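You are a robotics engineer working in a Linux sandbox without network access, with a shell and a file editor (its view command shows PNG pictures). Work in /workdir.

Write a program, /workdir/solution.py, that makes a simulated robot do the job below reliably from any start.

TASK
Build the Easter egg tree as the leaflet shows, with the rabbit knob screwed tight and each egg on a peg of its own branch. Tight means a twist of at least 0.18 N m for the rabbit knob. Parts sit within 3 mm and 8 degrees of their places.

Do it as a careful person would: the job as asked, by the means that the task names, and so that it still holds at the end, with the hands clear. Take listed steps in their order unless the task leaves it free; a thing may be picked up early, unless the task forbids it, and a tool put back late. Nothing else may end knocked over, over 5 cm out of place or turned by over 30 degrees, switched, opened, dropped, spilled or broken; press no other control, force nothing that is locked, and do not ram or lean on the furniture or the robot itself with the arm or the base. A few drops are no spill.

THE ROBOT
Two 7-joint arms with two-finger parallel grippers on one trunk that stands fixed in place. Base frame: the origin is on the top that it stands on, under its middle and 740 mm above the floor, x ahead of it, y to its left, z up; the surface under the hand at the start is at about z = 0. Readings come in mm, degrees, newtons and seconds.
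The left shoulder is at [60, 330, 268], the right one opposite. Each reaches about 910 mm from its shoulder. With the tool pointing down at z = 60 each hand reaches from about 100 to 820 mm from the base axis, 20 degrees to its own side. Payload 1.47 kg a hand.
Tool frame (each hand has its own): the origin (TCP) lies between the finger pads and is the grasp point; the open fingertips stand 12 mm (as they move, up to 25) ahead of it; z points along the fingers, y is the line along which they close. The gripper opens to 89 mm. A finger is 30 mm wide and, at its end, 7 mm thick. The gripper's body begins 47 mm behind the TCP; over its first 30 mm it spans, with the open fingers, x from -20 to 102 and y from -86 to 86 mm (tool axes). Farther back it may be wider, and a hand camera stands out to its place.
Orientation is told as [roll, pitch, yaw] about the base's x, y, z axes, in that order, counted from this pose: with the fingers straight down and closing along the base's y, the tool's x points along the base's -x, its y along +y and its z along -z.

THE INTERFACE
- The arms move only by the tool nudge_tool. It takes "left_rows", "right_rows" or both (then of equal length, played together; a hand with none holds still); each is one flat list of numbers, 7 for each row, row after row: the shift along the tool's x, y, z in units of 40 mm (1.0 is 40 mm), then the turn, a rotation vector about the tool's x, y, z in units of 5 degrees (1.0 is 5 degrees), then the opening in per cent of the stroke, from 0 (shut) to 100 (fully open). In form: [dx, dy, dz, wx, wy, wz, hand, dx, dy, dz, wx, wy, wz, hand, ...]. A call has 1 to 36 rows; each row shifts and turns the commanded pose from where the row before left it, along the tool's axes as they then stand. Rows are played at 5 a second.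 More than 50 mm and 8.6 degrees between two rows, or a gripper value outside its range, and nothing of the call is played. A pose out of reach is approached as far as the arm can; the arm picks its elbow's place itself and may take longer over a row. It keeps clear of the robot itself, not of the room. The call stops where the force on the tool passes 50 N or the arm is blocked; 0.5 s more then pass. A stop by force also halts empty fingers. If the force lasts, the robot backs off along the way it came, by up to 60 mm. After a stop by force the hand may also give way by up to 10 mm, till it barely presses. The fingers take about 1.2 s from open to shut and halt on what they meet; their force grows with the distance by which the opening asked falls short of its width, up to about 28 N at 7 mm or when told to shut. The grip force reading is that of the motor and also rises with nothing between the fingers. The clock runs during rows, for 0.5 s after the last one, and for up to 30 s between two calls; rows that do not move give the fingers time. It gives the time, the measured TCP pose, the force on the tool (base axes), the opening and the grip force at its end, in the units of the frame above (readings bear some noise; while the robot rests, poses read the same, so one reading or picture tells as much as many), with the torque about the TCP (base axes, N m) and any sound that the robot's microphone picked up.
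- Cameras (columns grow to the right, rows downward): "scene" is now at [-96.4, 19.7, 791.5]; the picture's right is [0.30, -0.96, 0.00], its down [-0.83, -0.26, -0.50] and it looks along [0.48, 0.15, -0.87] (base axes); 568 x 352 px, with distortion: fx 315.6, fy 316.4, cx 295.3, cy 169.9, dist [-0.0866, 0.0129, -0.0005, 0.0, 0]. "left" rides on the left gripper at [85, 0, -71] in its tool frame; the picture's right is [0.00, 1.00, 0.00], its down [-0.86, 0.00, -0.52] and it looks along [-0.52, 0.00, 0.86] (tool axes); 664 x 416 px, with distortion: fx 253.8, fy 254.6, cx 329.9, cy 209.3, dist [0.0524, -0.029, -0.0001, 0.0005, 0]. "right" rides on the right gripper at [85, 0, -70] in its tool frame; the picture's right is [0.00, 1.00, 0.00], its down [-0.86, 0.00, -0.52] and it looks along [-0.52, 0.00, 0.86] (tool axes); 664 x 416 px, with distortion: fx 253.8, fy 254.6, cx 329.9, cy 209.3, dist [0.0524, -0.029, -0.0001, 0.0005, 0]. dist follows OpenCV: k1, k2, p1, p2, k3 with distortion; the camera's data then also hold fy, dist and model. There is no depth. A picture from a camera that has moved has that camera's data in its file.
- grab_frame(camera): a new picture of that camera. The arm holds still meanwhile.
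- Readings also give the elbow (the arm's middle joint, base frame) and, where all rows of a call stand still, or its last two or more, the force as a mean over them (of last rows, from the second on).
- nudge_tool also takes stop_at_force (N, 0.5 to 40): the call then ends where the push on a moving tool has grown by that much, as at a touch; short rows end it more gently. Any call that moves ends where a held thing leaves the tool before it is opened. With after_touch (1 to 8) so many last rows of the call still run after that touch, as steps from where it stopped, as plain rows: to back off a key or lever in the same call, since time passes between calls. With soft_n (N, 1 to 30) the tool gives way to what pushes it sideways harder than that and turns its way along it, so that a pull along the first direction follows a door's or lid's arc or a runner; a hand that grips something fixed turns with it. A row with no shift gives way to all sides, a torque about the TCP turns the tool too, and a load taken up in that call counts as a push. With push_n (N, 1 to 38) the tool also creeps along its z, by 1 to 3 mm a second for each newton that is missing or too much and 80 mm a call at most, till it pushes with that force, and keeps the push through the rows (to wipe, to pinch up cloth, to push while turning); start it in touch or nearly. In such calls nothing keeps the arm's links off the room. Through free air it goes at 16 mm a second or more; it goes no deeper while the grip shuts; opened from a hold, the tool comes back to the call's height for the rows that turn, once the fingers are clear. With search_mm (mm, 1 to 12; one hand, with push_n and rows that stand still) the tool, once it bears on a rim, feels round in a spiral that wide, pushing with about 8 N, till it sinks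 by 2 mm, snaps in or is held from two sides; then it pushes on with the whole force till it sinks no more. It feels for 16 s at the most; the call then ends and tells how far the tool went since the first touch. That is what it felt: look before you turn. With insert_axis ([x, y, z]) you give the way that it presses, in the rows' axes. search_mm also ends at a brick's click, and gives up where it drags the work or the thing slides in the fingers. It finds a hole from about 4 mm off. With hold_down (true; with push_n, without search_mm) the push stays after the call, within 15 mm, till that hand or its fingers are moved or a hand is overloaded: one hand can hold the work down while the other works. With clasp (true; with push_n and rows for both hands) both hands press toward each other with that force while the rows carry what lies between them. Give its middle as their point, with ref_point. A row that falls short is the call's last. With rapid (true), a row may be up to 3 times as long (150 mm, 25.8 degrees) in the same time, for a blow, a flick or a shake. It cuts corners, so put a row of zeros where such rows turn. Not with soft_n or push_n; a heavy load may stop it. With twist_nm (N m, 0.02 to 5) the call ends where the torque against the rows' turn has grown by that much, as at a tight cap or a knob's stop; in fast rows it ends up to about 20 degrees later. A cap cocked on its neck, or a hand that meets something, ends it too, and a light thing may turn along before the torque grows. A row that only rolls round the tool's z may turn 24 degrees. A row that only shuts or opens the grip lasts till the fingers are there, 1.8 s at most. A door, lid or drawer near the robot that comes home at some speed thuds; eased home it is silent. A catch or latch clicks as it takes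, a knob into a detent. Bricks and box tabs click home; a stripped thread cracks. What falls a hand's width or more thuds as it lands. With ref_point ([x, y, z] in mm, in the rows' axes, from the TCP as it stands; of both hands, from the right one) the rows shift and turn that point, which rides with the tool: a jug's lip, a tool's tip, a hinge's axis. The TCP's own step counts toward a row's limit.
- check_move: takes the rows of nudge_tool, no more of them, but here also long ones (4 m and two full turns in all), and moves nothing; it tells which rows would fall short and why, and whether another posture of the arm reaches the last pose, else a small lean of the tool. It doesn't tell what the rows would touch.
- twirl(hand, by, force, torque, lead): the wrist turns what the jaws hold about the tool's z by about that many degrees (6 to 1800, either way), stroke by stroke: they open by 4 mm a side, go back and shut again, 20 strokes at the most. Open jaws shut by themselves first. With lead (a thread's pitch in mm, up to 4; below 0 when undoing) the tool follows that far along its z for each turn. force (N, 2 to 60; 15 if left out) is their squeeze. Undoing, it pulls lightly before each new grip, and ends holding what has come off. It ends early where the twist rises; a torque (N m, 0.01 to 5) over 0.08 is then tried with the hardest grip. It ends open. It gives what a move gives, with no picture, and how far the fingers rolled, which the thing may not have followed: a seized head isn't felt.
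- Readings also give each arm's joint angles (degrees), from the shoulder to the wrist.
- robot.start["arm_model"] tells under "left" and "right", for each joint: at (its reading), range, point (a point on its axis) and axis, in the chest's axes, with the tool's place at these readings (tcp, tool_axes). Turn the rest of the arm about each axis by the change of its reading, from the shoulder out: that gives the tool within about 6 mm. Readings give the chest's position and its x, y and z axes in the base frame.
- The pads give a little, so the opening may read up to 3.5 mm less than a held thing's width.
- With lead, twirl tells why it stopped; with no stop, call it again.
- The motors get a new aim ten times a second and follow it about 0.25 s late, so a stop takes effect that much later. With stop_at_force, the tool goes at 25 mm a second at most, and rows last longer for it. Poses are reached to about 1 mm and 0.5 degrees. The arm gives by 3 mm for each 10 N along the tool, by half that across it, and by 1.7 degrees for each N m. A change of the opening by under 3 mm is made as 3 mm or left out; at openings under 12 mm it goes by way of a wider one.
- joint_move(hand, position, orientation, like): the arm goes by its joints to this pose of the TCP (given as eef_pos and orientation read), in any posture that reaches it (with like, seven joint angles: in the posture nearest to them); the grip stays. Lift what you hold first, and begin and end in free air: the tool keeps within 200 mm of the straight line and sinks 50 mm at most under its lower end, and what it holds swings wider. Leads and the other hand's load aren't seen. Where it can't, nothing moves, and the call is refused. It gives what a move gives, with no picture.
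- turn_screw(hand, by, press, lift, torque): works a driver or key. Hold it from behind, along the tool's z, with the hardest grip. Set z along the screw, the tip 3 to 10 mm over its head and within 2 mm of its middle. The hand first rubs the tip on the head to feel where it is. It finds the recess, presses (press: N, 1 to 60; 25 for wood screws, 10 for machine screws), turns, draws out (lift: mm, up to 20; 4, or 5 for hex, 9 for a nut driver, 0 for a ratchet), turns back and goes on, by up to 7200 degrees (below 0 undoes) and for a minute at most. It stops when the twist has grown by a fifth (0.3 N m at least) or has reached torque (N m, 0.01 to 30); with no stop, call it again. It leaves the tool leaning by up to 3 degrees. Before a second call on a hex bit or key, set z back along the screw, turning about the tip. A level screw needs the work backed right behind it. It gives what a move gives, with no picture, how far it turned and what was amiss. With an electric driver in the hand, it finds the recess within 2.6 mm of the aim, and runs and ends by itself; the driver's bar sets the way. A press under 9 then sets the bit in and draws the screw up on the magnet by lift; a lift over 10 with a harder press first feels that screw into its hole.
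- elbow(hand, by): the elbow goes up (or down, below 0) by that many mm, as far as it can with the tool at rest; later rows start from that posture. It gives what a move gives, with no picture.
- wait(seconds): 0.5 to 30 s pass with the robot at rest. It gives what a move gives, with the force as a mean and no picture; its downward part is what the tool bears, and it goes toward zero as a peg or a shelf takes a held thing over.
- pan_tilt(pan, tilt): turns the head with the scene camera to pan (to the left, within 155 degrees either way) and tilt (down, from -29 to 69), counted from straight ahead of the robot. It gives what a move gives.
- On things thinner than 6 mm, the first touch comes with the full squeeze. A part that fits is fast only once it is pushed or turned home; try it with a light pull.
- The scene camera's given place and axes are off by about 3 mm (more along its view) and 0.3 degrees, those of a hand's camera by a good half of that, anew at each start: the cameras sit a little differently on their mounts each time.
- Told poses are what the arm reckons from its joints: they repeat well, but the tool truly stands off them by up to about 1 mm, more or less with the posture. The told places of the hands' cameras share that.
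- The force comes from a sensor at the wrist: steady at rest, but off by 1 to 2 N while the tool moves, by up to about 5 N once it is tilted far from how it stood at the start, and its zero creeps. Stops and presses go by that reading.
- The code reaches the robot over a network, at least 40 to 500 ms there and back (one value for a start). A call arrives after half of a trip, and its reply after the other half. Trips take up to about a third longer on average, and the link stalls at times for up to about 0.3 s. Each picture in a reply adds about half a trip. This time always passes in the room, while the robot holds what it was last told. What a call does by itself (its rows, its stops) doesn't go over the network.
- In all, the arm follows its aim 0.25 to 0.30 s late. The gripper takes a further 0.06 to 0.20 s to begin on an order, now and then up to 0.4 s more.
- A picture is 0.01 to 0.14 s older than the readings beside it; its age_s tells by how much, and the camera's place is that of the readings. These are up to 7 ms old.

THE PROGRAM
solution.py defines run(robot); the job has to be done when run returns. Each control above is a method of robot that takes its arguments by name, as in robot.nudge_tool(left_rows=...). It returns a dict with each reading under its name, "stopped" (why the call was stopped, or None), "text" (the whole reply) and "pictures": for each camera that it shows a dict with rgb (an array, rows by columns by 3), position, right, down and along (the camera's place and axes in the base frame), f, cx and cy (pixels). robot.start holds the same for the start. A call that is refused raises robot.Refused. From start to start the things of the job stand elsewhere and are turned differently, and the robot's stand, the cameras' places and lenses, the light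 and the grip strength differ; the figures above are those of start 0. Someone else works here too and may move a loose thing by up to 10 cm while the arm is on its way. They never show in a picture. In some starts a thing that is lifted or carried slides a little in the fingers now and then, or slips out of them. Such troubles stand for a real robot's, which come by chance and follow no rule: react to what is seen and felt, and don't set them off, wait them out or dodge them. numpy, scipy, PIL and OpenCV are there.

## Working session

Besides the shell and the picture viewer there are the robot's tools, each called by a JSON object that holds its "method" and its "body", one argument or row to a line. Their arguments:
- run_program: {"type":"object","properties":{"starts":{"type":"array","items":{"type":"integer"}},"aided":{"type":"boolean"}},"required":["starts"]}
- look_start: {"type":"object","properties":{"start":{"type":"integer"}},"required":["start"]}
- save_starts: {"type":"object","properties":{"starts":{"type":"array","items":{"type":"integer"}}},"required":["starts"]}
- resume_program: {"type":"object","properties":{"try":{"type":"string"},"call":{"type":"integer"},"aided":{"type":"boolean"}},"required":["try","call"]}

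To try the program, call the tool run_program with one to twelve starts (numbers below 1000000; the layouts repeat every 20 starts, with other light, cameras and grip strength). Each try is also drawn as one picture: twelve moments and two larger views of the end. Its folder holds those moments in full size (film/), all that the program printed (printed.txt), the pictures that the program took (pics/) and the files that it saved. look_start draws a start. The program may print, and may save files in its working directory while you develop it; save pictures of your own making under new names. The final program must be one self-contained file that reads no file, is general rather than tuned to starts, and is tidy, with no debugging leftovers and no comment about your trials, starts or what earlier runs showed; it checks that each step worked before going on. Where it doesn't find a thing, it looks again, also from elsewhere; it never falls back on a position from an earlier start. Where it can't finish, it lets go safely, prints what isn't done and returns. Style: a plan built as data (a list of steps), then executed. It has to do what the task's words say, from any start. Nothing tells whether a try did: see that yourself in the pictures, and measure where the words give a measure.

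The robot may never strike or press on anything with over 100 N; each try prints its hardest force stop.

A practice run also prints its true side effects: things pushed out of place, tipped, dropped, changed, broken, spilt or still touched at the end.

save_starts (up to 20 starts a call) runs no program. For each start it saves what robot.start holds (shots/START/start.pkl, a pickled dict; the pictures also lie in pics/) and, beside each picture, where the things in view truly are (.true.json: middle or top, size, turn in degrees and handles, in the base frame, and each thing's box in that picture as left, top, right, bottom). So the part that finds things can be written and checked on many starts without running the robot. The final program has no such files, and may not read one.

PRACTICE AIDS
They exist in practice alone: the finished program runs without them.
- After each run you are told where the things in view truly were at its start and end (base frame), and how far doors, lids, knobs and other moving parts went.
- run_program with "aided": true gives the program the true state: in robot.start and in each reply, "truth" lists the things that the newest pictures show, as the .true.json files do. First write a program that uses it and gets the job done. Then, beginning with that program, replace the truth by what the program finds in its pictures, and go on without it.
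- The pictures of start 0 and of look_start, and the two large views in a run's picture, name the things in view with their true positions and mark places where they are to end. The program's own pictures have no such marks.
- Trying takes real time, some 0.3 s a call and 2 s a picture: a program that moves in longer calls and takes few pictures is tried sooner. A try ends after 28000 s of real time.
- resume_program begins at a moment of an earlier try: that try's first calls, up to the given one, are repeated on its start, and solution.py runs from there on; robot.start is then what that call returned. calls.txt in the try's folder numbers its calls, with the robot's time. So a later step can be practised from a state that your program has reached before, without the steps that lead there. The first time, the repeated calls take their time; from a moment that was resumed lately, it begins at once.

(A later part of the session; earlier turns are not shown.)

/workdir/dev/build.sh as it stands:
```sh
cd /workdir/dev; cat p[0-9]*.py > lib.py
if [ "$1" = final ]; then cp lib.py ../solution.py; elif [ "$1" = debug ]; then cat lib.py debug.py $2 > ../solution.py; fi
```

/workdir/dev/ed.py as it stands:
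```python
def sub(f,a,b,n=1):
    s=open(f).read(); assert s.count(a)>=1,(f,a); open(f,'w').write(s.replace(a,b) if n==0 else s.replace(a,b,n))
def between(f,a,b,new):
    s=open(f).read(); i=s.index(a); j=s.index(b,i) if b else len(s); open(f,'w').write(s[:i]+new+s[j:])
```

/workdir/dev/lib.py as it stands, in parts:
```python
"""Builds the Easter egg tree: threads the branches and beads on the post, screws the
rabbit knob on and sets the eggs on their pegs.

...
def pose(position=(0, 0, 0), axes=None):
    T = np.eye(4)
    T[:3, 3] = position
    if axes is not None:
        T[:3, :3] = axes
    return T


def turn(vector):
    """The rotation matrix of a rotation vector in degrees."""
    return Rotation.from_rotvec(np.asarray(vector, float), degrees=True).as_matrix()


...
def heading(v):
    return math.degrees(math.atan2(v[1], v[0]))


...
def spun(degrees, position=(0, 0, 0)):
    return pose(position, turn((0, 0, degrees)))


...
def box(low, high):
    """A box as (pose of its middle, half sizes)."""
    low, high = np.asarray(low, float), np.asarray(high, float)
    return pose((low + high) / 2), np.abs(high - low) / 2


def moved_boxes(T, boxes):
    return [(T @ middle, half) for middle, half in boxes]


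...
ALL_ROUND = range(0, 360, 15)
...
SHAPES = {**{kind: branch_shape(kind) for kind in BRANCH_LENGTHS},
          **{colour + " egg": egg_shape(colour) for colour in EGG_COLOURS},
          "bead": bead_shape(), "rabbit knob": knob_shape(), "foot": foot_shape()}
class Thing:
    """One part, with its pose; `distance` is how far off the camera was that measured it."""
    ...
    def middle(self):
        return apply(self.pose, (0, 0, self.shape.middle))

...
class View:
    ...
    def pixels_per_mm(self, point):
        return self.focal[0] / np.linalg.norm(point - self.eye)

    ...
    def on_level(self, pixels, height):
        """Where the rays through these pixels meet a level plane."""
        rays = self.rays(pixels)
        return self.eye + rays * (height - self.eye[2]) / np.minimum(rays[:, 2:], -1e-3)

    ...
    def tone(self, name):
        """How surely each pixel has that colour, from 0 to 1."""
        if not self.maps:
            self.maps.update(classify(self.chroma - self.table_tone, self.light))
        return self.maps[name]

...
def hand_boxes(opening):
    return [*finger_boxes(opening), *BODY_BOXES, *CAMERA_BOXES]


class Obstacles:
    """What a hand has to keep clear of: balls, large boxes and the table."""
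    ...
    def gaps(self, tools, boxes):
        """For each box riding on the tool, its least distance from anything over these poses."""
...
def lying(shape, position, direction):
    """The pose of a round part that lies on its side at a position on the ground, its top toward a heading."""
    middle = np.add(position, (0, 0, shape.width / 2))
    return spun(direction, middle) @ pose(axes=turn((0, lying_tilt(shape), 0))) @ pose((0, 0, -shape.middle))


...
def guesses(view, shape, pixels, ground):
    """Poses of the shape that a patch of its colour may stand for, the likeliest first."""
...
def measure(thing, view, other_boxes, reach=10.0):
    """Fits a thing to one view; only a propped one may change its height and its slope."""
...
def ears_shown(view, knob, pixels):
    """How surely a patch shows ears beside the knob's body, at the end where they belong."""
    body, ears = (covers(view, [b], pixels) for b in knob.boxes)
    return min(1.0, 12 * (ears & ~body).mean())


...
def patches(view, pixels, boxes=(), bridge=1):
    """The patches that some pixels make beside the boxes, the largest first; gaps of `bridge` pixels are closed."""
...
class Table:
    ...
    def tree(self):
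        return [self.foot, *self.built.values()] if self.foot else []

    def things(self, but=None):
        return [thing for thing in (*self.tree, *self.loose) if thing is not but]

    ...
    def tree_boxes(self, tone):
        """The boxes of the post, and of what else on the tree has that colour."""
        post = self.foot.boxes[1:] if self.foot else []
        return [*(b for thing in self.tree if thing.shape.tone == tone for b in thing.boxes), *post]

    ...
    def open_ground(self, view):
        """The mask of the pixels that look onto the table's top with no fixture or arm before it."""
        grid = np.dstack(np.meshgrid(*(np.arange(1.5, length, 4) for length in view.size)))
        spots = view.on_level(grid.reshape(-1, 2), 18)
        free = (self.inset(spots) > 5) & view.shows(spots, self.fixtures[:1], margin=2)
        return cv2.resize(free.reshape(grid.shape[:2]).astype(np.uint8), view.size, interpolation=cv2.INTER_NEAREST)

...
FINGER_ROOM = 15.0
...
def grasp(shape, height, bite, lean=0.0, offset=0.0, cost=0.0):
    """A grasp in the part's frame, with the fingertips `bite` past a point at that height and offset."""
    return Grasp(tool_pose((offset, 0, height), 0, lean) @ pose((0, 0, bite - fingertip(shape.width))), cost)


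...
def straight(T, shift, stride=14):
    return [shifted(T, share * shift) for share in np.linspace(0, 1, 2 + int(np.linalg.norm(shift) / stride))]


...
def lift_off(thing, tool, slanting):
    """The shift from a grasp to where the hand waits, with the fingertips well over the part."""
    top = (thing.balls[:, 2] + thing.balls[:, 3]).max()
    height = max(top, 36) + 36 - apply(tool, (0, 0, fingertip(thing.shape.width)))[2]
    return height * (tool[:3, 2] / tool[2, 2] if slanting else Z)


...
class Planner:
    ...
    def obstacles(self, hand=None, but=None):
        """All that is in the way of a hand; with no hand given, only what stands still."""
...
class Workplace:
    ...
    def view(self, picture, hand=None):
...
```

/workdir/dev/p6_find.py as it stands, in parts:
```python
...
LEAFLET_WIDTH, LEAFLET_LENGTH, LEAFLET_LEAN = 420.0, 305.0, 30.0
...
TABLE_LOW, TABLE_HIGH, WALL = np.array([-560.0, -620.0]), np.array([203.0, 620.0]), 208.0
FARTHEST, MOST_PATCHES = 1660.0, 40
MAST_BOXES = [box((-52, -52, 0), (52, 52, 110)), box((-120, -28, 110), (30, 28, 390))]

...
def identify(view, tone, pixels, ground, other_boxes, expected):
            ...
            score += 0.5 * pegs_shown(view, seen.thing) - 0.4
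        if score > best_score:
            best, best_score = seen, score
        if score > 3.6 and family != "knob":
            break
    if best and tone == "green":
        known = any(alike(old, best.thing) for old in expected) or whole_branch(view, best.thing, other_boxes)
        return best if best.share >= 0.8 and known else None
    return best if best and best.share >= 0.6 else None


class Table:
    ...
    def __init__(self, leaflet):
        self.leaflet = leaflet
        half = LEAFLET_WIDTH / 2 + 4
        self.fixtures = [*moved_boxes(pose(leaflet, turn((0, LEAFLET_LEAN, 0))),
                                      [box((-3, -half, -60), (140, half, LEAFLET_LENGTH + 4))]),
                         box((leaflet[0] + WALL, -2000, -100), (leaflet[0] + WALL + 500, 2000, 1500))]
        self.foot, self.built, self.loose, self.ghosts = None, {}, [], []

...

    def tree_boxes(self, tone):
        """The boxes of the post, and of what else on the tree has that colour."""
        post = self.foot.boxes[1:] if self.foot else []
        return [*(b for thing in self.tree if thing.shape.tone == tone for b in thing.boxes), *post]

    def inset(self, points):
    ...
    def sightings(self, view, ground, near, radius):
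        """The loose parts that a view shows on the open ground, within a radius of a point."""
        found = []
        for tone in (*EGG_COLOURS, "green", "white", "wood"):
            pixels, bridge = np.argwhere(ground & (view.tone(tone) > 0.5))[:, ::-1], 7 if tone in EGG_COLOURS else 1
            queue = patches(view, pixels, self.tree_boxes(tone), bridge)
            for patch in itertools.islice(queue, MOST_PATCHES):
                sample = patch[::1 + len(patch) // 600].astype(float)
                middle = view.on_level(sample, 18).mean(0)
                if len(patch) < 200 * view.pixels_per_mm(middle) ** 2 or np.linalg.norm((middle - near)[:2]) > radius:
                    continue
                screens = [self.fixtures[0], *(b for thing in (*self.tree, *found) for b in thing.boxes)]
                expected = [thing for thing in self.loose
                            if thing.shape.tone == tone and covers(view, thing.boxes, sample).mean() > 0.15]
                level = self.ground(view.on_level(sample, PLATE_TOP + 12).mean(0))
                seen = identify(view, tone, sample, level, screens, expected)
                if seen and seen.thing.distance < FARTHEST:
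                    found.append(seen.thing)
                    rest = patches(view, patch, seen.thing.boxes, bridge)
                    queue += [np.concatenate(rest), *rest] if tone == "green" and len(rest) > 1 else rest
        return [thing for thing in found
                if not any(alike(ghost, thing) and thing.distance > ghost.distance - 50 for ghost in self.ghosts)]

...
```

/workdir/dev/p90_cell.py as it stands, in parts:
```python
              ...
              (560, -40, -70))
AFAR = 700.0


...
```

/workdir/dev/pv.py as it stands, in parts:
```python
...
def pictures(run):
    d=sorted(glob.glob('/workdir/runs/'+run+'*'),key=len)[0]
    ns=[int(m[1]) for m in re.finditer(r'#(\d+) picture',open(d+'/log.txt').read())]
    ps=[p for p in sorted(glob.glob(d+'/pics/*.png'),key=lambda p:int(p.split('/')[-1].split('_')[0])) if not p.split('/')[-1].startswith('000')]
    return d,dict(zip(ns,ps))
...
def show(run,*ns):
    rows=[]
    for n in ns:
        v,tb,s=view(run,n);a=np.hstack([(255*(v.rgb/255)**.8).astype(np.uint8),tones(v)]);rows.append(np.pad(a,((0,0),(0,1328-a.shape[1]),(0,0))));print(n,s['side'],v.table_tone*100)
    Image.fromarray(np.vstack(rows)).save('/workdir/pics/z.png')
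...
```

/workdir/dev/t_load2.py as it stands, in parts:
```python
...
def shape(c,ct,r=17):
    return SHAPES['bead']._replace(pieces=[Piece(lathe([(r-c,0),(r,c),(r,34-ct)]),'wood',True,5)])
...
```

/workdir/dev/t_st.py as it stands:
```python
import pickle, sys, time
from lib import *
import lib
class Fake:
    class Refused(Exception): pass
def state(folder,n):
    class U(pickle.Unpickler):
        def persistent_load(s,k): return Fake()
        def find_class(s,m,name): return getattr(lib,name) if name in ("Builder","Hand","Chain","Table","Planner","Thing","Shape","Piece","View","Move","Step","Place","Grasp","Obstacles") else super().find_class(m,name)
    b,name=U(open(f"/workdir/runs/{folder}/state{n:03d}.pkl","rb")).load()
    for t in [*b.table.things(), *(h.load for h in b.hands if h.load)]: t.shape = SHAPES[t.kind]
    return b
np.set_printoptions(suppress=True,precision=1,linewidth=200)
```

View /workdir/pics/z.png

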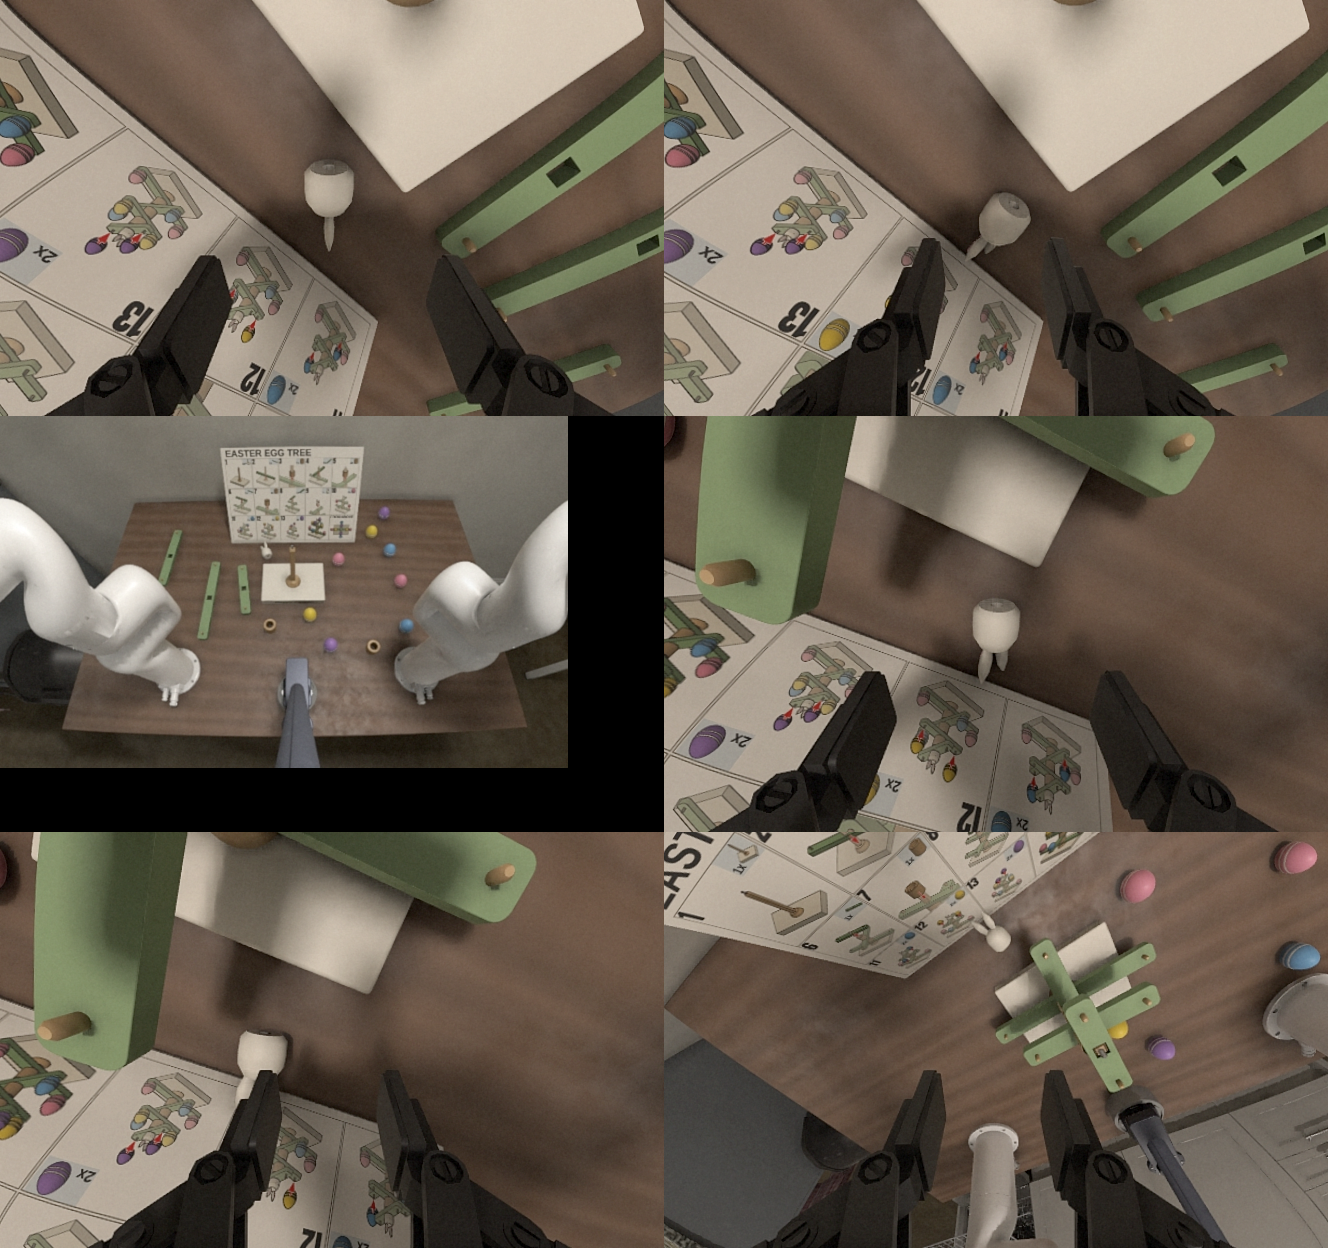

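```bash
cd /workdir/dev; timeout 100 python3 why.py 044_start162 263 x 2>&1 | cut -c1-200 | head -50; python3 - <<'EOF'
from pv import *
import lib
for n in (17,21,202,206,208,214):
    v,tb,s=view('044_start162',n)
    print('==',n,[ (t['name'],t['centre'],t.get('yaw'),t.get('tilt')) for t in s['truth'] if 'knob' in t['name']])
    ground=tb.open_ground(v)
    pixels=np.argwhere(ground&(v.tone('white')>.5))[:,::-1]
    for patch in patches(v,pixels,tb.tree_boxes('white'))[:12]:
        sample=patch[::1+len(patch)//600].astype(float);mid=v.on_level(sample,18).mean(0)
        big=len(patch)/v.pixels_per_mm(mid)**2
        if big<60: continue
        out=[]
        for T in guesses(v,SHAPES['rabbit knob'],sample,0):
            se=measure(Thing('rabbit knob',T),v,[tb.fixtures[0],*(b for t in tb.tree for b in t.boxes)])
            out.append('%.2f/%.2f/%.2f/e%.1f'%(se.support,se.contrast,se.share,ears_shown(v,se.thing,sample)))
        print(mid,len(patch),round(big),out)
show('044_start162',17,21,214)
EOF
grep -n "def colour_match" -A32 p3_view.py; grep -n "def tone" -B2 -A28 p3_view.py
```

```text
leaflet [490.  10.   0.] foot [332.  10.   0.] 90
[('rabbit knob', 459, 53, 16, np.False_, 413), ('pink egg', 329, -325, 0, np.True_, 93), ('pink egg', 412, -138, 0, np.True_, 457), ('blue egg', 182, -317, 0, np.True_, 209), ('blue egg', 446, -308, 0
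ghosts [('bead', array([ 264., -394.,   17.])), ('rabbit knob', array([ 391., -556.,   16.])), ('rabbit knob', array([464.,  50.,  16.])), ('rabbit knob', array([394., 545.,  14.])), ('rabbit knob', a
Traceback (most recent call last):
  File "/workdir/dev/why.py", line 28, in <module>
    m=b.planner.best_move(t,fitting_grasps(t.kind),[b.table.target(place)],tip_height(place)+HOVER);print('BEST',m and desc(m))
  File "/workdir/dev/lib.py", line 1542, in best_move
    best = self.better_move(best, thing, grasps, targets, rise)
  File "/workdir/dev/lib.py", line 1551, in better_move
    picks = self.approaches(thing, [thing.pose], hold)
  File "/workdir/dev/why.py", line 22, in appr
    if len(poses): print(' A','place' if rise else 'pick',apply(poses[0],(0,0,0)),round(lean_of(hold)),round(hold[0,3]),{h.side[0]:[(round(float(a.cost),1),round(a.roll)) for a in v[:4]] for h,v in r.
                                                                                        ~~~~~~~^^^^^^
  File "/workdir/dev/lib.py", line 617, in lean_of
    return math.degrees(math.atan2(-T[2, 0], -T[2, 2]))
                                    ~^^^^^^
TypeError: tuple indices must be integers or slices, not tuple
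== 17 []
[489.4 -26.   18. ] 7684 4229 []
[463.5 114.5  18. ] 4367 2557 ['0.18/0.01/1.00/e1.0', '0.18/0.04/1.00/e1.0', '0.12/0.04/1.00/e0.2', '0.14/-0.04/1.00/e1.0', '0.14/0.19/1.00/e1.0']
[319.1 584.5  18. ] 390 2094 ['0.00/0.03/0.67/e0.0', '0.00/0.08/0.67/e0.3', '0.00/0.09/0.56/e0.0', '0.00/0.01/0.62/e0.2', '0.00/-0.02/0.69/e0.0']
== 21 []
[594.5 599.4  18. ] 389 6780 []
[466.7 109.4  18. ] 362 4072 []
[ 685.5 -355.1   18. ] 238 3860 []
[682.6 340.9  18. ] 214 3433 []
[483.1 -94.8  18. ] 184 2105 []
[ 393.8 -553.    18. ] 172 2389 ['0.57/0.57/0.70/e1.0', '0.60/0.58/0.50/e0.1', '0.40/0.56/0.50/e0.0', '0.50/0.57/0.60/e0.0', '0.40/0.54/0.50/e0.5']
[ 28.4 614.3  18. ] 154 1854 ['0.18/0.39/1.00/e1.0', '0.27/0.33/1.00/e0.7', '0.27/0.31/1.00/e0.0', '0.27/0.29/1.00/e0.0', '0.27/0.32/1.00/e0.0']
[390.2 539.6  18. ] 71 971 ['0.20/0.54/0.50/e0.0', '0.20/0.63/0.50/e0.3', '0.17/0.31/0.60/e0.0', '0.17/0.25/0.60/e0.0', '0.40/0.71/0.50/e0.0']
[421.4 609.5  18. ] 55 827 ['0.00/0.27/0.50/e0.0', '0.00/0.18/0.50/e0.0', '0.00/0.14/0.50/e0.0', '0.00/0.16/0.50/e0.0', '0.00/0.24/0.50/e0.0']
[-33.6 615.3  18. ] 53 631 ['0.36/0.38/1.00/e0.0', '0.18/0.31/1.00/e0.0', '0.36/0.34/1.00/e0.0', '0.36/0.37/1.00/e0.0', '0.45/0.34/1.00/e0.0']
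[ 626.4 -600.5   18. ] 29 522 ['0.22/0.33/1.00/e0.0', '0.11/0.15/1.00/e0.0', '0.22/0.16/1.00/e0.0', '0.11/0.24/1.00/e0.0', '0.11/0.17/1.00/e0.0']
[ 478.6 -602.1   18. ] 29 455 []
== 202 []
[474.9  32.7  18. ] 3827 2188 ['0.24/0.01/0.84/e1.0', '0.24/0.06/0.82/e0.8', '0.16/-0.01/0.78/e0.3', '0.14/0.02/0.71/e0.0', '0.17/0.01/0.77/e0.0']
[489.8 116.7  18. ] 1712 1078 ['0.47/0.43/0.38/e1.0', '0.47/0.47/0.38/e1.0', '0.17/0.16/0.51/e0.0', '0.20/0.53/0.43/e0.0', '0.22/0.03/0.78/e0.0']
[489.9 -98.5  18. ] 612 640 ['0.60/0.36/0.14/e0.0', '0.67/0.21/0.14/e0.0', '0.20/0.00/0.14/e0.0', '0.20/0.19/0.14/e0.0', '0.33/0.39/0.14/e0.0']
== 206 []
[595.7 597.8  18. ] 395 6884 []
[473.2  97.9  18. ] 324 3664 []
[ 685.6 -355.8   18. ] 234 3797 []
[682.6 339.4  18. ] 214 3431 []
[ 22.9 613.7  18. ] 173 2078 ['0.18/0.42/1.00/e1.0', '0.27/0.30/1.00/e0.9', '0.18/0.33/1.00/e0.0', '0.18/0.30/1.00/e0.0', '0.18/0.32/1.00/e0.0']
[ 483.3 -106.8   18. ] 168 1927 []
[ 392.2 -552.5   18. ] 147 2038 ['0.60/0.56/0.50/e1.0', '0.60/0.57/0.50/e0.6', '0.33/0.52/0.60/e0.0', '0.50/0.59/0.60/e0.0', '0.40/0.59/0.50/e0.4']
[391.2 543.8  18. ] 106 1457 ['0.40/0.46/0.60/e0.3', '0.20/0.70/0.50/e0.8', '0.20/0.58/0.50/e0.0', '0.40/0.45/0.50/e0.0', '0.33/0.57/0.50/e0.1']
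[-34.1 615.1  18. ] 51 607 ['0.55/0.38/1.00/e0.0', '0.27/0.25/1.00/e0.0', '0.45/0.36/1.00/e0.0', '0.36/0.31/1.00/e0.0', '0.27/0.30/1.00/e0.0']
[ 623.4 -600.8   18. ] 29 520 []
[ 478.6 -602.1   18. ] 29 455 []
[433.7 608.4  18. ] 29 440 []
== 208 []
[474.   56.5  18. ] 1118 5170 ['0.39/0.24/1.00/e1.0', '0.28/0.18/1.00/e0.0', '0.61/0.33/1.00/e0.0', '0.33/0.26/1.00/e0.6', '0.18/0.29/1.00/e0.0']
[494.8 182.4  18. ] 286 995 []
[  78.3 -251.5   18. ] 182 2159 ['0.38/0.12/0.73/e0.1', '0.22/0.14/0.82/e0.6', '0.38/0.12/0.73/e0.3', '0.38/0.04/0.73/e0.0', '0.22/0.00/0.82/e0.0']
[494.9 -28.3  18. ] 177 1008 []
[59.2 16.2 18. ] 114 874 ['0.71/0.78/0.50/e0.0', '0.29/0.30/0.50/e0.0', '0.25/0.17/0.57/e0.0', '0.43/0.38/0.50/e0.0', '0.78/0.16/0.64/e0.0']
[ 16.2 623.3  18. ] 86 553 []
[494.7 -81.7  18. ] 62 401 []
[494.8 121.4  18. ] 57 227 []
[551.7 225.7  18. ] 55 181 []
[   9.2 -587.3   18. ] 52 1117 ['0.00/0.02/0.25/e0.0', '0.00/-0.01/0.38/e0.0', '0.67/0.06/0.38/e0.0', '0.50/0.09/0.50/e0.0', '0.00/0.00/0.25/e0.0']
[528.5 225.3  18. ] 32 104 []
[295.1 624.5  18. ] 31 116 []
== 214 []
[550.2 613.4  18. ] 1316 10629 []
[472.4  54.2  18. ] 858 2291 ['0.43/0.66/1.00/e0.0', '0.35/0.55/1.00/e1.0', '0.61/0.50/1.00/e0.0', '0.52/0.55/1.00/e0.0', '0.29/0.44/1.00/e0.2']
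[262.5 613.8  18. ] 174 1584 ['0.17/0.27/1.00/e1.0', '0.25/0.28/1.00/e1.0', '0.17/0.08/1.00/e0.1', '0.17/0.11/1.00/e0.0', '0.00/0.00/1.00/e0.0']
[57.4  1.7 18. ] 135 804 ['0.40/-0.01/0.33/e1.0', '0.60/-0.00/0.33/e1.0', '0.33/0.02/0.20/e0.0', '0.67/0.24/0.20/e0.0', '0.67/0.00/0.20/e0.0']
[472.6  12.2  18. ] 74 196 []
[495.2  10.   18. ] 71 187 []
[495.5 -91.8  18. ] 68 192 []
[495.3 -39.6  18. ] 55 148 []
[495.8 -72.5  18. ] 51 141 []
[495.4 -18.6  18. ] 47 125 []
[ 203.5 -318.9   18. ] 42 251 []
[495.5 161.5  18. ] 41 120 []
17 left [ 26.1 -23. ]
21 scene [ 21.9 -20.9]
214 left [ 26.1 -23. ]
254:def colour_match(view, T, shape, other_boxes=()):
255-    """How much of its colour lies just inside a shape's outline, how much more than outside, and the share in view."""
256-    points, normals, share = visible_outline(view, T, shape.pieces[0], other_boxes)
257-    if not share:
258-        return 0.0, 0.0, 0.0
259-    pixels, step = view.project(points), normals * (1.2 + 2.5 * view.pixels_per_mm(points.mean(0)))
260-    inside, outside = (float(view.sample(view.tone(shape.tone), pixels + k * step).mean()) for k in (-1, 1))
261-    return inside, inside - outside, share
262-
263-
71-        return clear
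72-
73:    def tone(self, name):
74-        """How surely each pixel has that colour, from 0 to 1."""
75-        if not self.maps:
76-            self.maps.update(classify(self.chroma - self.table_tone, self.light))
77-        return self.maps[name]
78-
79-    def sample(self, image, pixels, mode=cv2.INTER_LINEAR):
80-        pixels = pixels.astype(np.float32)
81-        grid = pixels if pixels.ndim == 3 else pixels[None]
82-        values = cv2.remap(image, grid[..., 0], grid[..., 1], mode, borderMode=cv2.BORDER_REPLICATE)
83-        return values if pixels.ndim == 3 else values[0]
84-
85-
86-def local_cast(chroma, light):
87-    """How far shade or sheen shifts the table's colour round each pixel."""
88-    browner = -unit(np.array(TONES["white"]))
89-    along, across = chroma @ browner, chroma @ (browner[::-1] * (1, -1))
90-    table = (along > -0.08) & (along < 0.13) & (np.abs(across) < 0.07) & (light > 3.2)
91-    stack = np.dstack([chroma * table[..., None], table]).astype(np.float32)
92-    stack = cv2.GaussianBlur(stack, (0, 0), 12) + 0.2 * cv2.blur(stack, (121, 121))
93-    return stack[..., :2] / (stack[..., 2:] + 0.03)
94-
95-
96-def classify(chroma, light):
97-    """Soft maps of the colours. Each colour may be paler or deeper than its entry in TONES."""
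98-    white = np.array(TONES["white"], np.float32)
99-    offset = (chroma - local_cast(chroma, light) - white).astype(np.float32)
100-    misses = {}
101-    for name, tone in TONES.items():
```

View /workdir/pics/z.png

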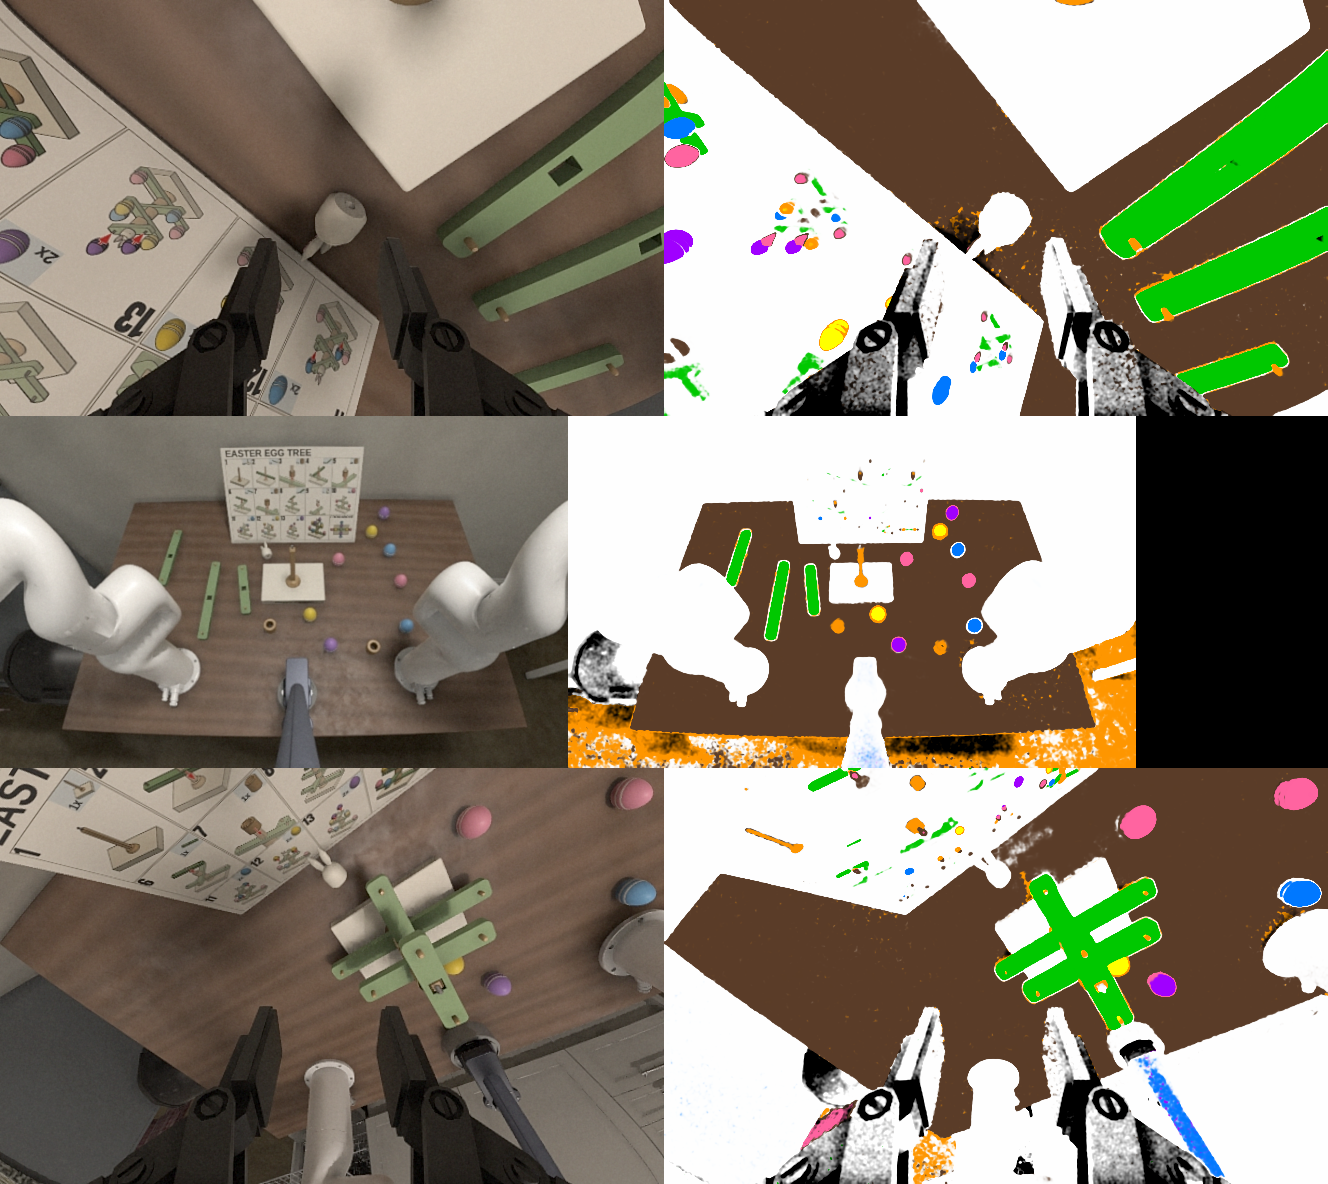

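```bash
cd /workdir/dev; cat > /tmp/w.py <<'EOF'
from t_st import *
from t_plan import desc
b=state('044_start162',263);P=b.planner
t=next(x for x in b.table.loose if x.kind=='rabbit knob')
for mid,d in (((459,53),16),((461,56),8),((462,57),5),((458,55),0)):
    t.pose=lying(t.shape,(*mid,0),d)
    still=P.obstacles(but=t);tree=Obstacles([x.balls for x in b.table.things(t)],[box((2000,0,0),(2001,1,1))]);fx=Obstacles([np.array([(2000,0,0,1.)])],b.table.fixtures)
    print('==',mid,d)
    for lean in (90,80,70,60,100):
      for along in (0,12,-9):
        hold=grasp(t.shape,t.shape.middle+along,6,lean)
        boxes=hand_boxes(32+FINGER_ROOM)
        for spin in ALL_ROUND:
            tool=t.pose@spun(spin)@hold.pose
            if abs(tool[2,1])<.1 and tool[2,2]<-.35:
                out=[]
                for sl in (False,True):
                    lift=lift_off(t,tool,sl);g=tree.gaps(straight(tool,lift),boxes);f=fx.gaps(straight(tool,lift),boxes)
                    out.append('tree %.0f(%d) fix %.0f(%d)'%(g.min(),g.argmin(),f.min(),f.argmin()))
                print(lean,along,spin,out)
EOF
PYTHONPATH=.:$PYTHONPATH timeout 100 python3 /tmp/w.py
```

```text
== (459, 53) 16
90 0 180 ['tree -9(12) fix 10(0)', 'tree -9(12) fix 10(0)']
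90 12 180 ['tree -8(12) fix -0(0)', 'tree -8(12) fix -0(0)']
90 -9 180 ['tree -10(12) fix 13(1)', 'tree -10(12) fix 13(1)']
80 0 180 ['tree -10(12) fix 9(0)', 'tree -7(12) fix 9(0)']
80 12 180 ['tree -7(12) fix -1(0)', 'tree -2(12) fix -1(0)']
80 -9 180 ['tree -10(12) fix 10(1)', 'tree -9(12) fix 10(1)']
70 0 180 ['tree -0(12) fix -8(11)', 'tree 8(1) fix -8(11)']
70 12 180 ['tree 8(1) fix -18(11)', 'tree 8(1) fix -18(11)']
70 -9 180 ['tree -7(12) fix -1(11)', 'tree 4(12) fix -1(11)']
60 0 180 ['tree 6(1) fix -26(11)', 'tree 6(1) fix -26(11)']
60 12 180 ['tree 6(1) fix -36(11)', 'tree 6(1) fix -36(11)']
60 -9 180 ['tree 6(1) fix -18(11)', 'tree 6(1) fix -18(11)']
100 0 180 ['tree -17(12) fix 10(1)', 'tree -17(12) fix 10(1)']
100 12 180 ['tree -15(12) fix 1(0)', 'tree -15(12) fix 1(0)']
100 -9 180 ['tree -16(12) fix 10(1)', 'tree -19(12) fix 10(1)']
== (461, 56) 8
90 0 180 ['tree -1(9) fix 11(0)', 'tree -1(9) fix 11(0)']
90 12 180 ['tree 4(12) fix 1(0)', 'tree 4(12) fix 1(0)']
90 -9 180 ['tree -6(9) fix 13(1)', 'tree -6(9) fix 13(1)']
80 0 180 ['tree 4(12) fix 9(11)', 'tree 5(12) fix 9(11)']
80 12 180 ['tree 6(12) fix -2(11)', 'tree 7(12) fix -2(11)']
80 -9 180 ['tree 3(12) fix 10(1)', 'tree 4(12) fix 10(1)']
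70 0 180 ['tree 8(1) fix -10(11)', 'tree 8(1) fix -10(11)']
70 12 180 ['tree 8(1) fix -21(11)', 'tree 8(1) fix -21(11)']
70 -9 180 ['tree 6(0) fix -3(11)', 'tree 8(1) fix -3(11)']
60 0 180 ['tree 6(1) fix -28(11)', 'tree 6(1) fix -28(11)']
60 12 180 ['tree 6(1) fix -38(11)', 'tree 6(1) fix -38(11)']
60 -9 180 ['tree 6(1) fix -20(11)', 'tree 6(1) fix -20(11)']
100 0 180 ['tree -11(9) fix 10(1)', 'tree -14(12) fix 10(1)']
100 12 180 ['tree -4(9) fix 2(0)', 'tree -6(12) fix 2(0)']
100 -9 180 ['tree -15(9) fix 10(1)', 'tree -16(12) fix 10(1)']
== (462, 57) 5
90 0 180 ['tree -2(9) fix 12(0)', 'tree -2(9) fix 12(0)']
90 12 180 ['tree 10(9) fix 1(0)', 'tree 10(9) fix 1(0)']
90 -9 180 ['tree -6(9) fix 13(1)', 'tree -6(9) fix 13(1)']
80 0 180 ['tree 10(12) fix 8(11)', 'tree 10(1) fix 8(11)']
80 12 180 ['tree 10(1) fix -2(11)', 'tree 10(1) fix -2(11)']
80 -9 180 ['tree 4(9) fix 10(1)', 'tree 4(9) fix 10(1)']
70 0 180 ['tree 8(1) fix -11(11)', 'tree 8(1) fix -11(11)']
70 12 180 ['tree 8(1) fix -21(11)', 'tree 8(1) fix -21(11)']
70 -9 180 ['tree 6(0) fix -3(11)', 'tree 8(1) fix -3(11)']
60 0 180 ['tree 6(1) fix -29(11)', 'tree 6(1) fix -29(11)']
60 12 180 ['tree 6(1) fix -39(11)', 'tree 6(1) fix -39(11)']
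60 -9 180 ['tree 6(1) fix -21(11)', 'tree 6(1) fix -21(11)']
100 0 180 ['tree -11(9) fix 10(1)', 'tree -14(12) fix 10(1)']
100 12 180 ['tree -5(9) fix 2(0)', 'tree -6(12) fix 2(0)']
100 -9 180 ['tree -14(12) fix 10(1)', 'tree -16(12) fix 10(1)']
== (458, 55) 0
90 0 180 ['tree -6(9) fix 13(1)', 'tree -6(9) fix 13(1)']
90 12 180 ['tree 2(9) fix 7(0)', 'tree 2(9) fix 7(0)']
90 -9 180 ['tree -10(8) fix 13(1)', 'tree -10(8) fix 13(1)']
80 0 180 ['tree 5(9) fix 10(1)', 'tree 5(9) fix 10(1)']
80 12 180 ['tree 10(1) fix 2(11)', 'tree 10(1) fix 2(11)']
80 -9 180 ['tree -2(9) fix 10(1)', 'tree -2(9) fix 10(1)']
70 0 180 ['tree 8(1) fix -6(11)', 'tree 8(1) fix -6(11)']
70 12 180 ['tree 8(1) fix -17(11)', 'tree 8(1) fix -17(11)']
70 -9 180 ['tree 1(2) fix 1(11)', 'tree 8(1) fix 1(11)']
60 0 180 ['tree 6(1) fix -24(11)', 'tree 6(1) fix -24(11)']
60 12 180 ['tree 6(1) fix -35(11)', 'tree 6(1) fix -35(11)']
60 -9 180 ['tree 2(2) fix -16(11)', 'tree 6(1) fix -16(11)']
100 0 180 ['tree -12(8) fix 10(1)', 'tree -17(12) fix 10(1)']
100 12 180 ['tree -12(9) fix 8(0)', 'tree -12(9) fix 8(0)']
100 -9 180 ['tree -18(10) fix 10(1)', 'tree -18(10) fix 10(1)']
```

```bash
cd /workdir/dev; cat > /tmp/e.py <<'EOF'
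from ed import *
sub('p6_find.py', '''        half = LEAFLET_WIDTH / 2 + 4
        self.fixtures = [*moved_boxes(pose(leaflet, turn((0, LEAFLET_LEAN, 0))),
                                      [box((-3, -half, -60), (140, half, LEAFLET_LENGTH + 4))]),
                         box((leaflet[0] + WALL, -2000, -100), (leaflet[0] + WALL + 500, 2000, 1500))]
''', '''        half, top = LEAFLET_WIDTH / 2 + 4, LEAFLET_LENGTH + 4
        self.sheet, stand = moved_boxes(pose(leaflet, turn((0, LEAFLET_LEAN, 0))),
                                        [box((-3, -half, 0), (0, half, top)), box((-3, -half, -60), (140, half, top))])
        self.fixtures = [stand, box((leaflet[0] + WALL, -2000, -100), (leaflet[0] + WALL + 500, 2000, 1500))]
''')
sub('p6_find.py', '''    def tree_boxes(self, tone):
        """The boxes of the post, and of what else on the tree has that colour."""
        post = self.foot.boxes[1:] if self.foot else []
        return [*(b for thing in self.tree if thing.shape.tone == tone for b in thing.boxes), *post]
''', '''    def lookalikes(self, tone):
        """The boxes of the post, and of what else has that colour without being a loose part."""
        post, sheet = self.foot.boxes[1:] if self.foot else [], [self.sheet] if tone == "white" else []
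        return [*(b for thing in self.tree if thing.shape.tone == tone for b in thing.boxes), *post, *sheet]
''')
sub('p6_find.py', 'self.tree_boxes(tone)', 'self.lookalikes(tone)')
sub('p6_find.py', '''    return best if best and best.share >= 0.6 else None
''', '''    least = 0.8 if best and tone == "white" and best.thing.distance > AFAR else 0.6
    return best if best and best.share >= least else None
''')
sub('p6_find.py', '''FARTHEST, MOST_PATCHES = 1660.0, 40
''', '''AFAR, FARTHEST, MOST_PATCHES = 700.0, 1660.0, 40
''')
sub('p90_cell.py', '''AFAR = 700.0
''', '')
EOF
PYTHONPATH=.:$PYTHONPATH python3 /tmp/e.py; sh build.sh; cat > /tmp/k.py <<'EOF'
from pv import *
d,ps=pictures('044_start162')
for n in sorted(ps):
    if not (n in (17,21,196) or n>=202): continue
    try: v,tb,s=view('044_start162',n)
    except Exception as e: continue
    tb.ghosts=[];out=[]
    for fresh in (0,1):
        if fresh: tb.loose=[t for t in tb.loose if t.kind!='rabbit knob']
        f=[t for t in tb.sightings(v,tb.open_ground(v),np.zeros(3),2000) if t.kind=='rabbit knob']
        out.append([(*t.middle[:2].round(1).tolist(),round(heading(t.pose[:3,2])),round(t.distance)) for t in f])
    print(n,s['side'],out)
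EOF
PYTHONPATH=.:$PYTHONPATH timeout 200 python3 /tmp/k.py; cat t_reg.py
```

```text
17 left [[(440.0, 96.8, 19, 197)], [(440.0, 96.8, 19, 197)]]
21 scene [[(439.2, 91.8, 0, 1141)], [(439.2, 91.8, 0, 1141)]]
196 left [[(440.2, 96.8, 22, 174)], [(440.2, 96.8, 22, 173)]]
202 left [[(460.8, 54.4, 10, 188)], [(460.8, 54.4, 10, 188)]]
206 scene [[], []]
208 left [[(460.7, 54.1, 170, 706)], [(460.7, 54.1, 170, 706)]]
211 right [[(462.6, 58.0, 17, 931)], [(462.6, 58.0, 17, 931)]]
214 left [[(458.6, 53.4, 17, 407)], [(458.6, 53.4, 17, 407)]]
217 scene [[], [(455.0, 48.5, 91, 1146)]]
219 left [[(458.7, 52.7, 15, 420)], [(458.7, 52.7, 15, 420)]]
222 scene [[(465.2, 49.7, -3, 1147)], [(462.2, 50.8, -86, 1147)]]
224 scene [[(455.5, 47.7, 87, 1146)], [(455.5, 47.7, 87, 1146)]]
228 left [[], []]
229 left [[], []]
233 scene [[], [(455.0, 47.8, 88, 1147)]]
235 scene [[(455.3, 47.8, 87, 1146)], [(455.3, 47.8, 87, 1146)]]
237 scene [[(455.1, 47.6, 88, 1146)], [(455.1, 47.6, 88, 1146)]]
239 scene [[(454.8, 47.5, 87, 1146)], [(454.8, 47.5, 87, 1146)]]
243 left [[], []]
244 left [[], []]
248 scene [[(455.4, 47.6, 86, 1146)], [(455.4, 47.6, 86, 1146)]]
250 left [[(461.5, 55.4, -156, 576)], [(461.5, 55.4, -156, 576)]]
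253 right [[(461.4, 57.0, 14, 752)], [(461.4, 57.0, 14, 752)]]
256 left [[(459.1, 53.5, 16, 413)], [(459.0, 53.5, 15, 412)]]
259 scene [[], [(454.9, 50.7, -92, 1146)]]
261 scene [[], []]
263 scene [[], []]
"""python3 t_reg.py pattern tones out: sightings in all saved views against what was known"""
from t_slide import *
import multiprocessing as mp
def table_of(d):
    tb=Table(d['leaflet'])
    for i,(k,T,l) in enumerate(d['things']):
        if k=='foot': tb.foot=Thing(k,T,300)
        elif l: tb.loose.append(Thing(k,T,300))
        else: tb.built[i]=Thing(k,T)
    return tb
NAME={'egg tree foot':'foot','wooden bead':'bead'}
kind_of=lambda n:NAME.get(n,n.replace(' peg',''))
def one(f):
    run=f.rsplit('/',1)[0];n=int(f.split('/')[-1][1:4]);v,d=vload(run,n)
    if d['load'] or not any(l for k,T,l in d['things']): return []
    tb=table_of(d);out=[];tag=f'{run[-11:]}:{n} {d["side"][0]}'
    v.screens=v.screens+[b for y in (330,-330) for b in moved_boxes(pose((60,y,0)),BASE_BOXES)]
    col=tb.open_ground(v);f0=tb.foot and tb.foot.pose.copy()
    if tb.foot:
        tb.observe_foot(v,col)
        if separation(f0,tb.foot.pose)>4: out.append((tag,'foot',f'MOVED {separation(f0,tb.foot.pose):.0f}',0))
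    found=tb.sightings(v,col,np.zeros(3),2000)
    truth=[t for t in d['truth'] if t['centre'][2]<35]
    for x in found:
        if x.kind=='foot' or tb.impossible(x): continue
        c=[t for t in truth if kind_of(t['name'])==x.kind and np.linalg.norm(x.middle[:2]-t['centre'][:2])<30]
        k=[o for o in tb.loose if o.kind==x.kind and np.linalg.norm(x.middle-o.middle)<30]
        if c:
            up=c[0]['tilt']<20;e=np.linalg.norm(apply(x.pose,(0,0,x.shape.height/2))[:2]-c[0]['centre'][:2])
            out.append((tag,x.kind,'ok' if up==x.upright and e<4+x.distance/80 else f'WRONG up={x.upright} e={e:.0f}',round(x.distance)))
        elif k: out.append((tag,x.kind,'ok' if k[0].upright==x.upright else f'DIFFERS up={x.upright}',round(x.distance)))
        else: out.append((tag,x.kind,f'EXTRA {x.middle.round()} up={x.upright}',round(x.distance)))
    for o in tb.loose:
        dist=np.sum((v.eye-o.middle)**2)/v.eye[2]
        if not any(x.kind==o.kind and np.linalg.norm(x.middle-o.middle)<30 for x in found) and v.shows(corners(o.boxes).reshape(-1,3),tb.boxes(but=o)).mean()>.9:
            out.append((tag,o.kind,'MISS' if dist>400 else 'NEARMISS',round(dist)))
    return out
if __name__=='__main__':
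    fs=sorted(f for p in sys.argv[1].split(',') for f in glob.glob(f'/workdir/runs/{p}*/v*.pkl'))
    with mp.Pool(2) as p: R=[r for rs in p.map(one,fs,8) for r in rs]
    open(sys.argv[2],'w').write('\n'.join(' '.join(map(str,r)) for r in R)+'\n')
    print(len(fs),sorted(Counter((r[1].split()[-1],r[2].split()[0]) for r in R).items()))
```

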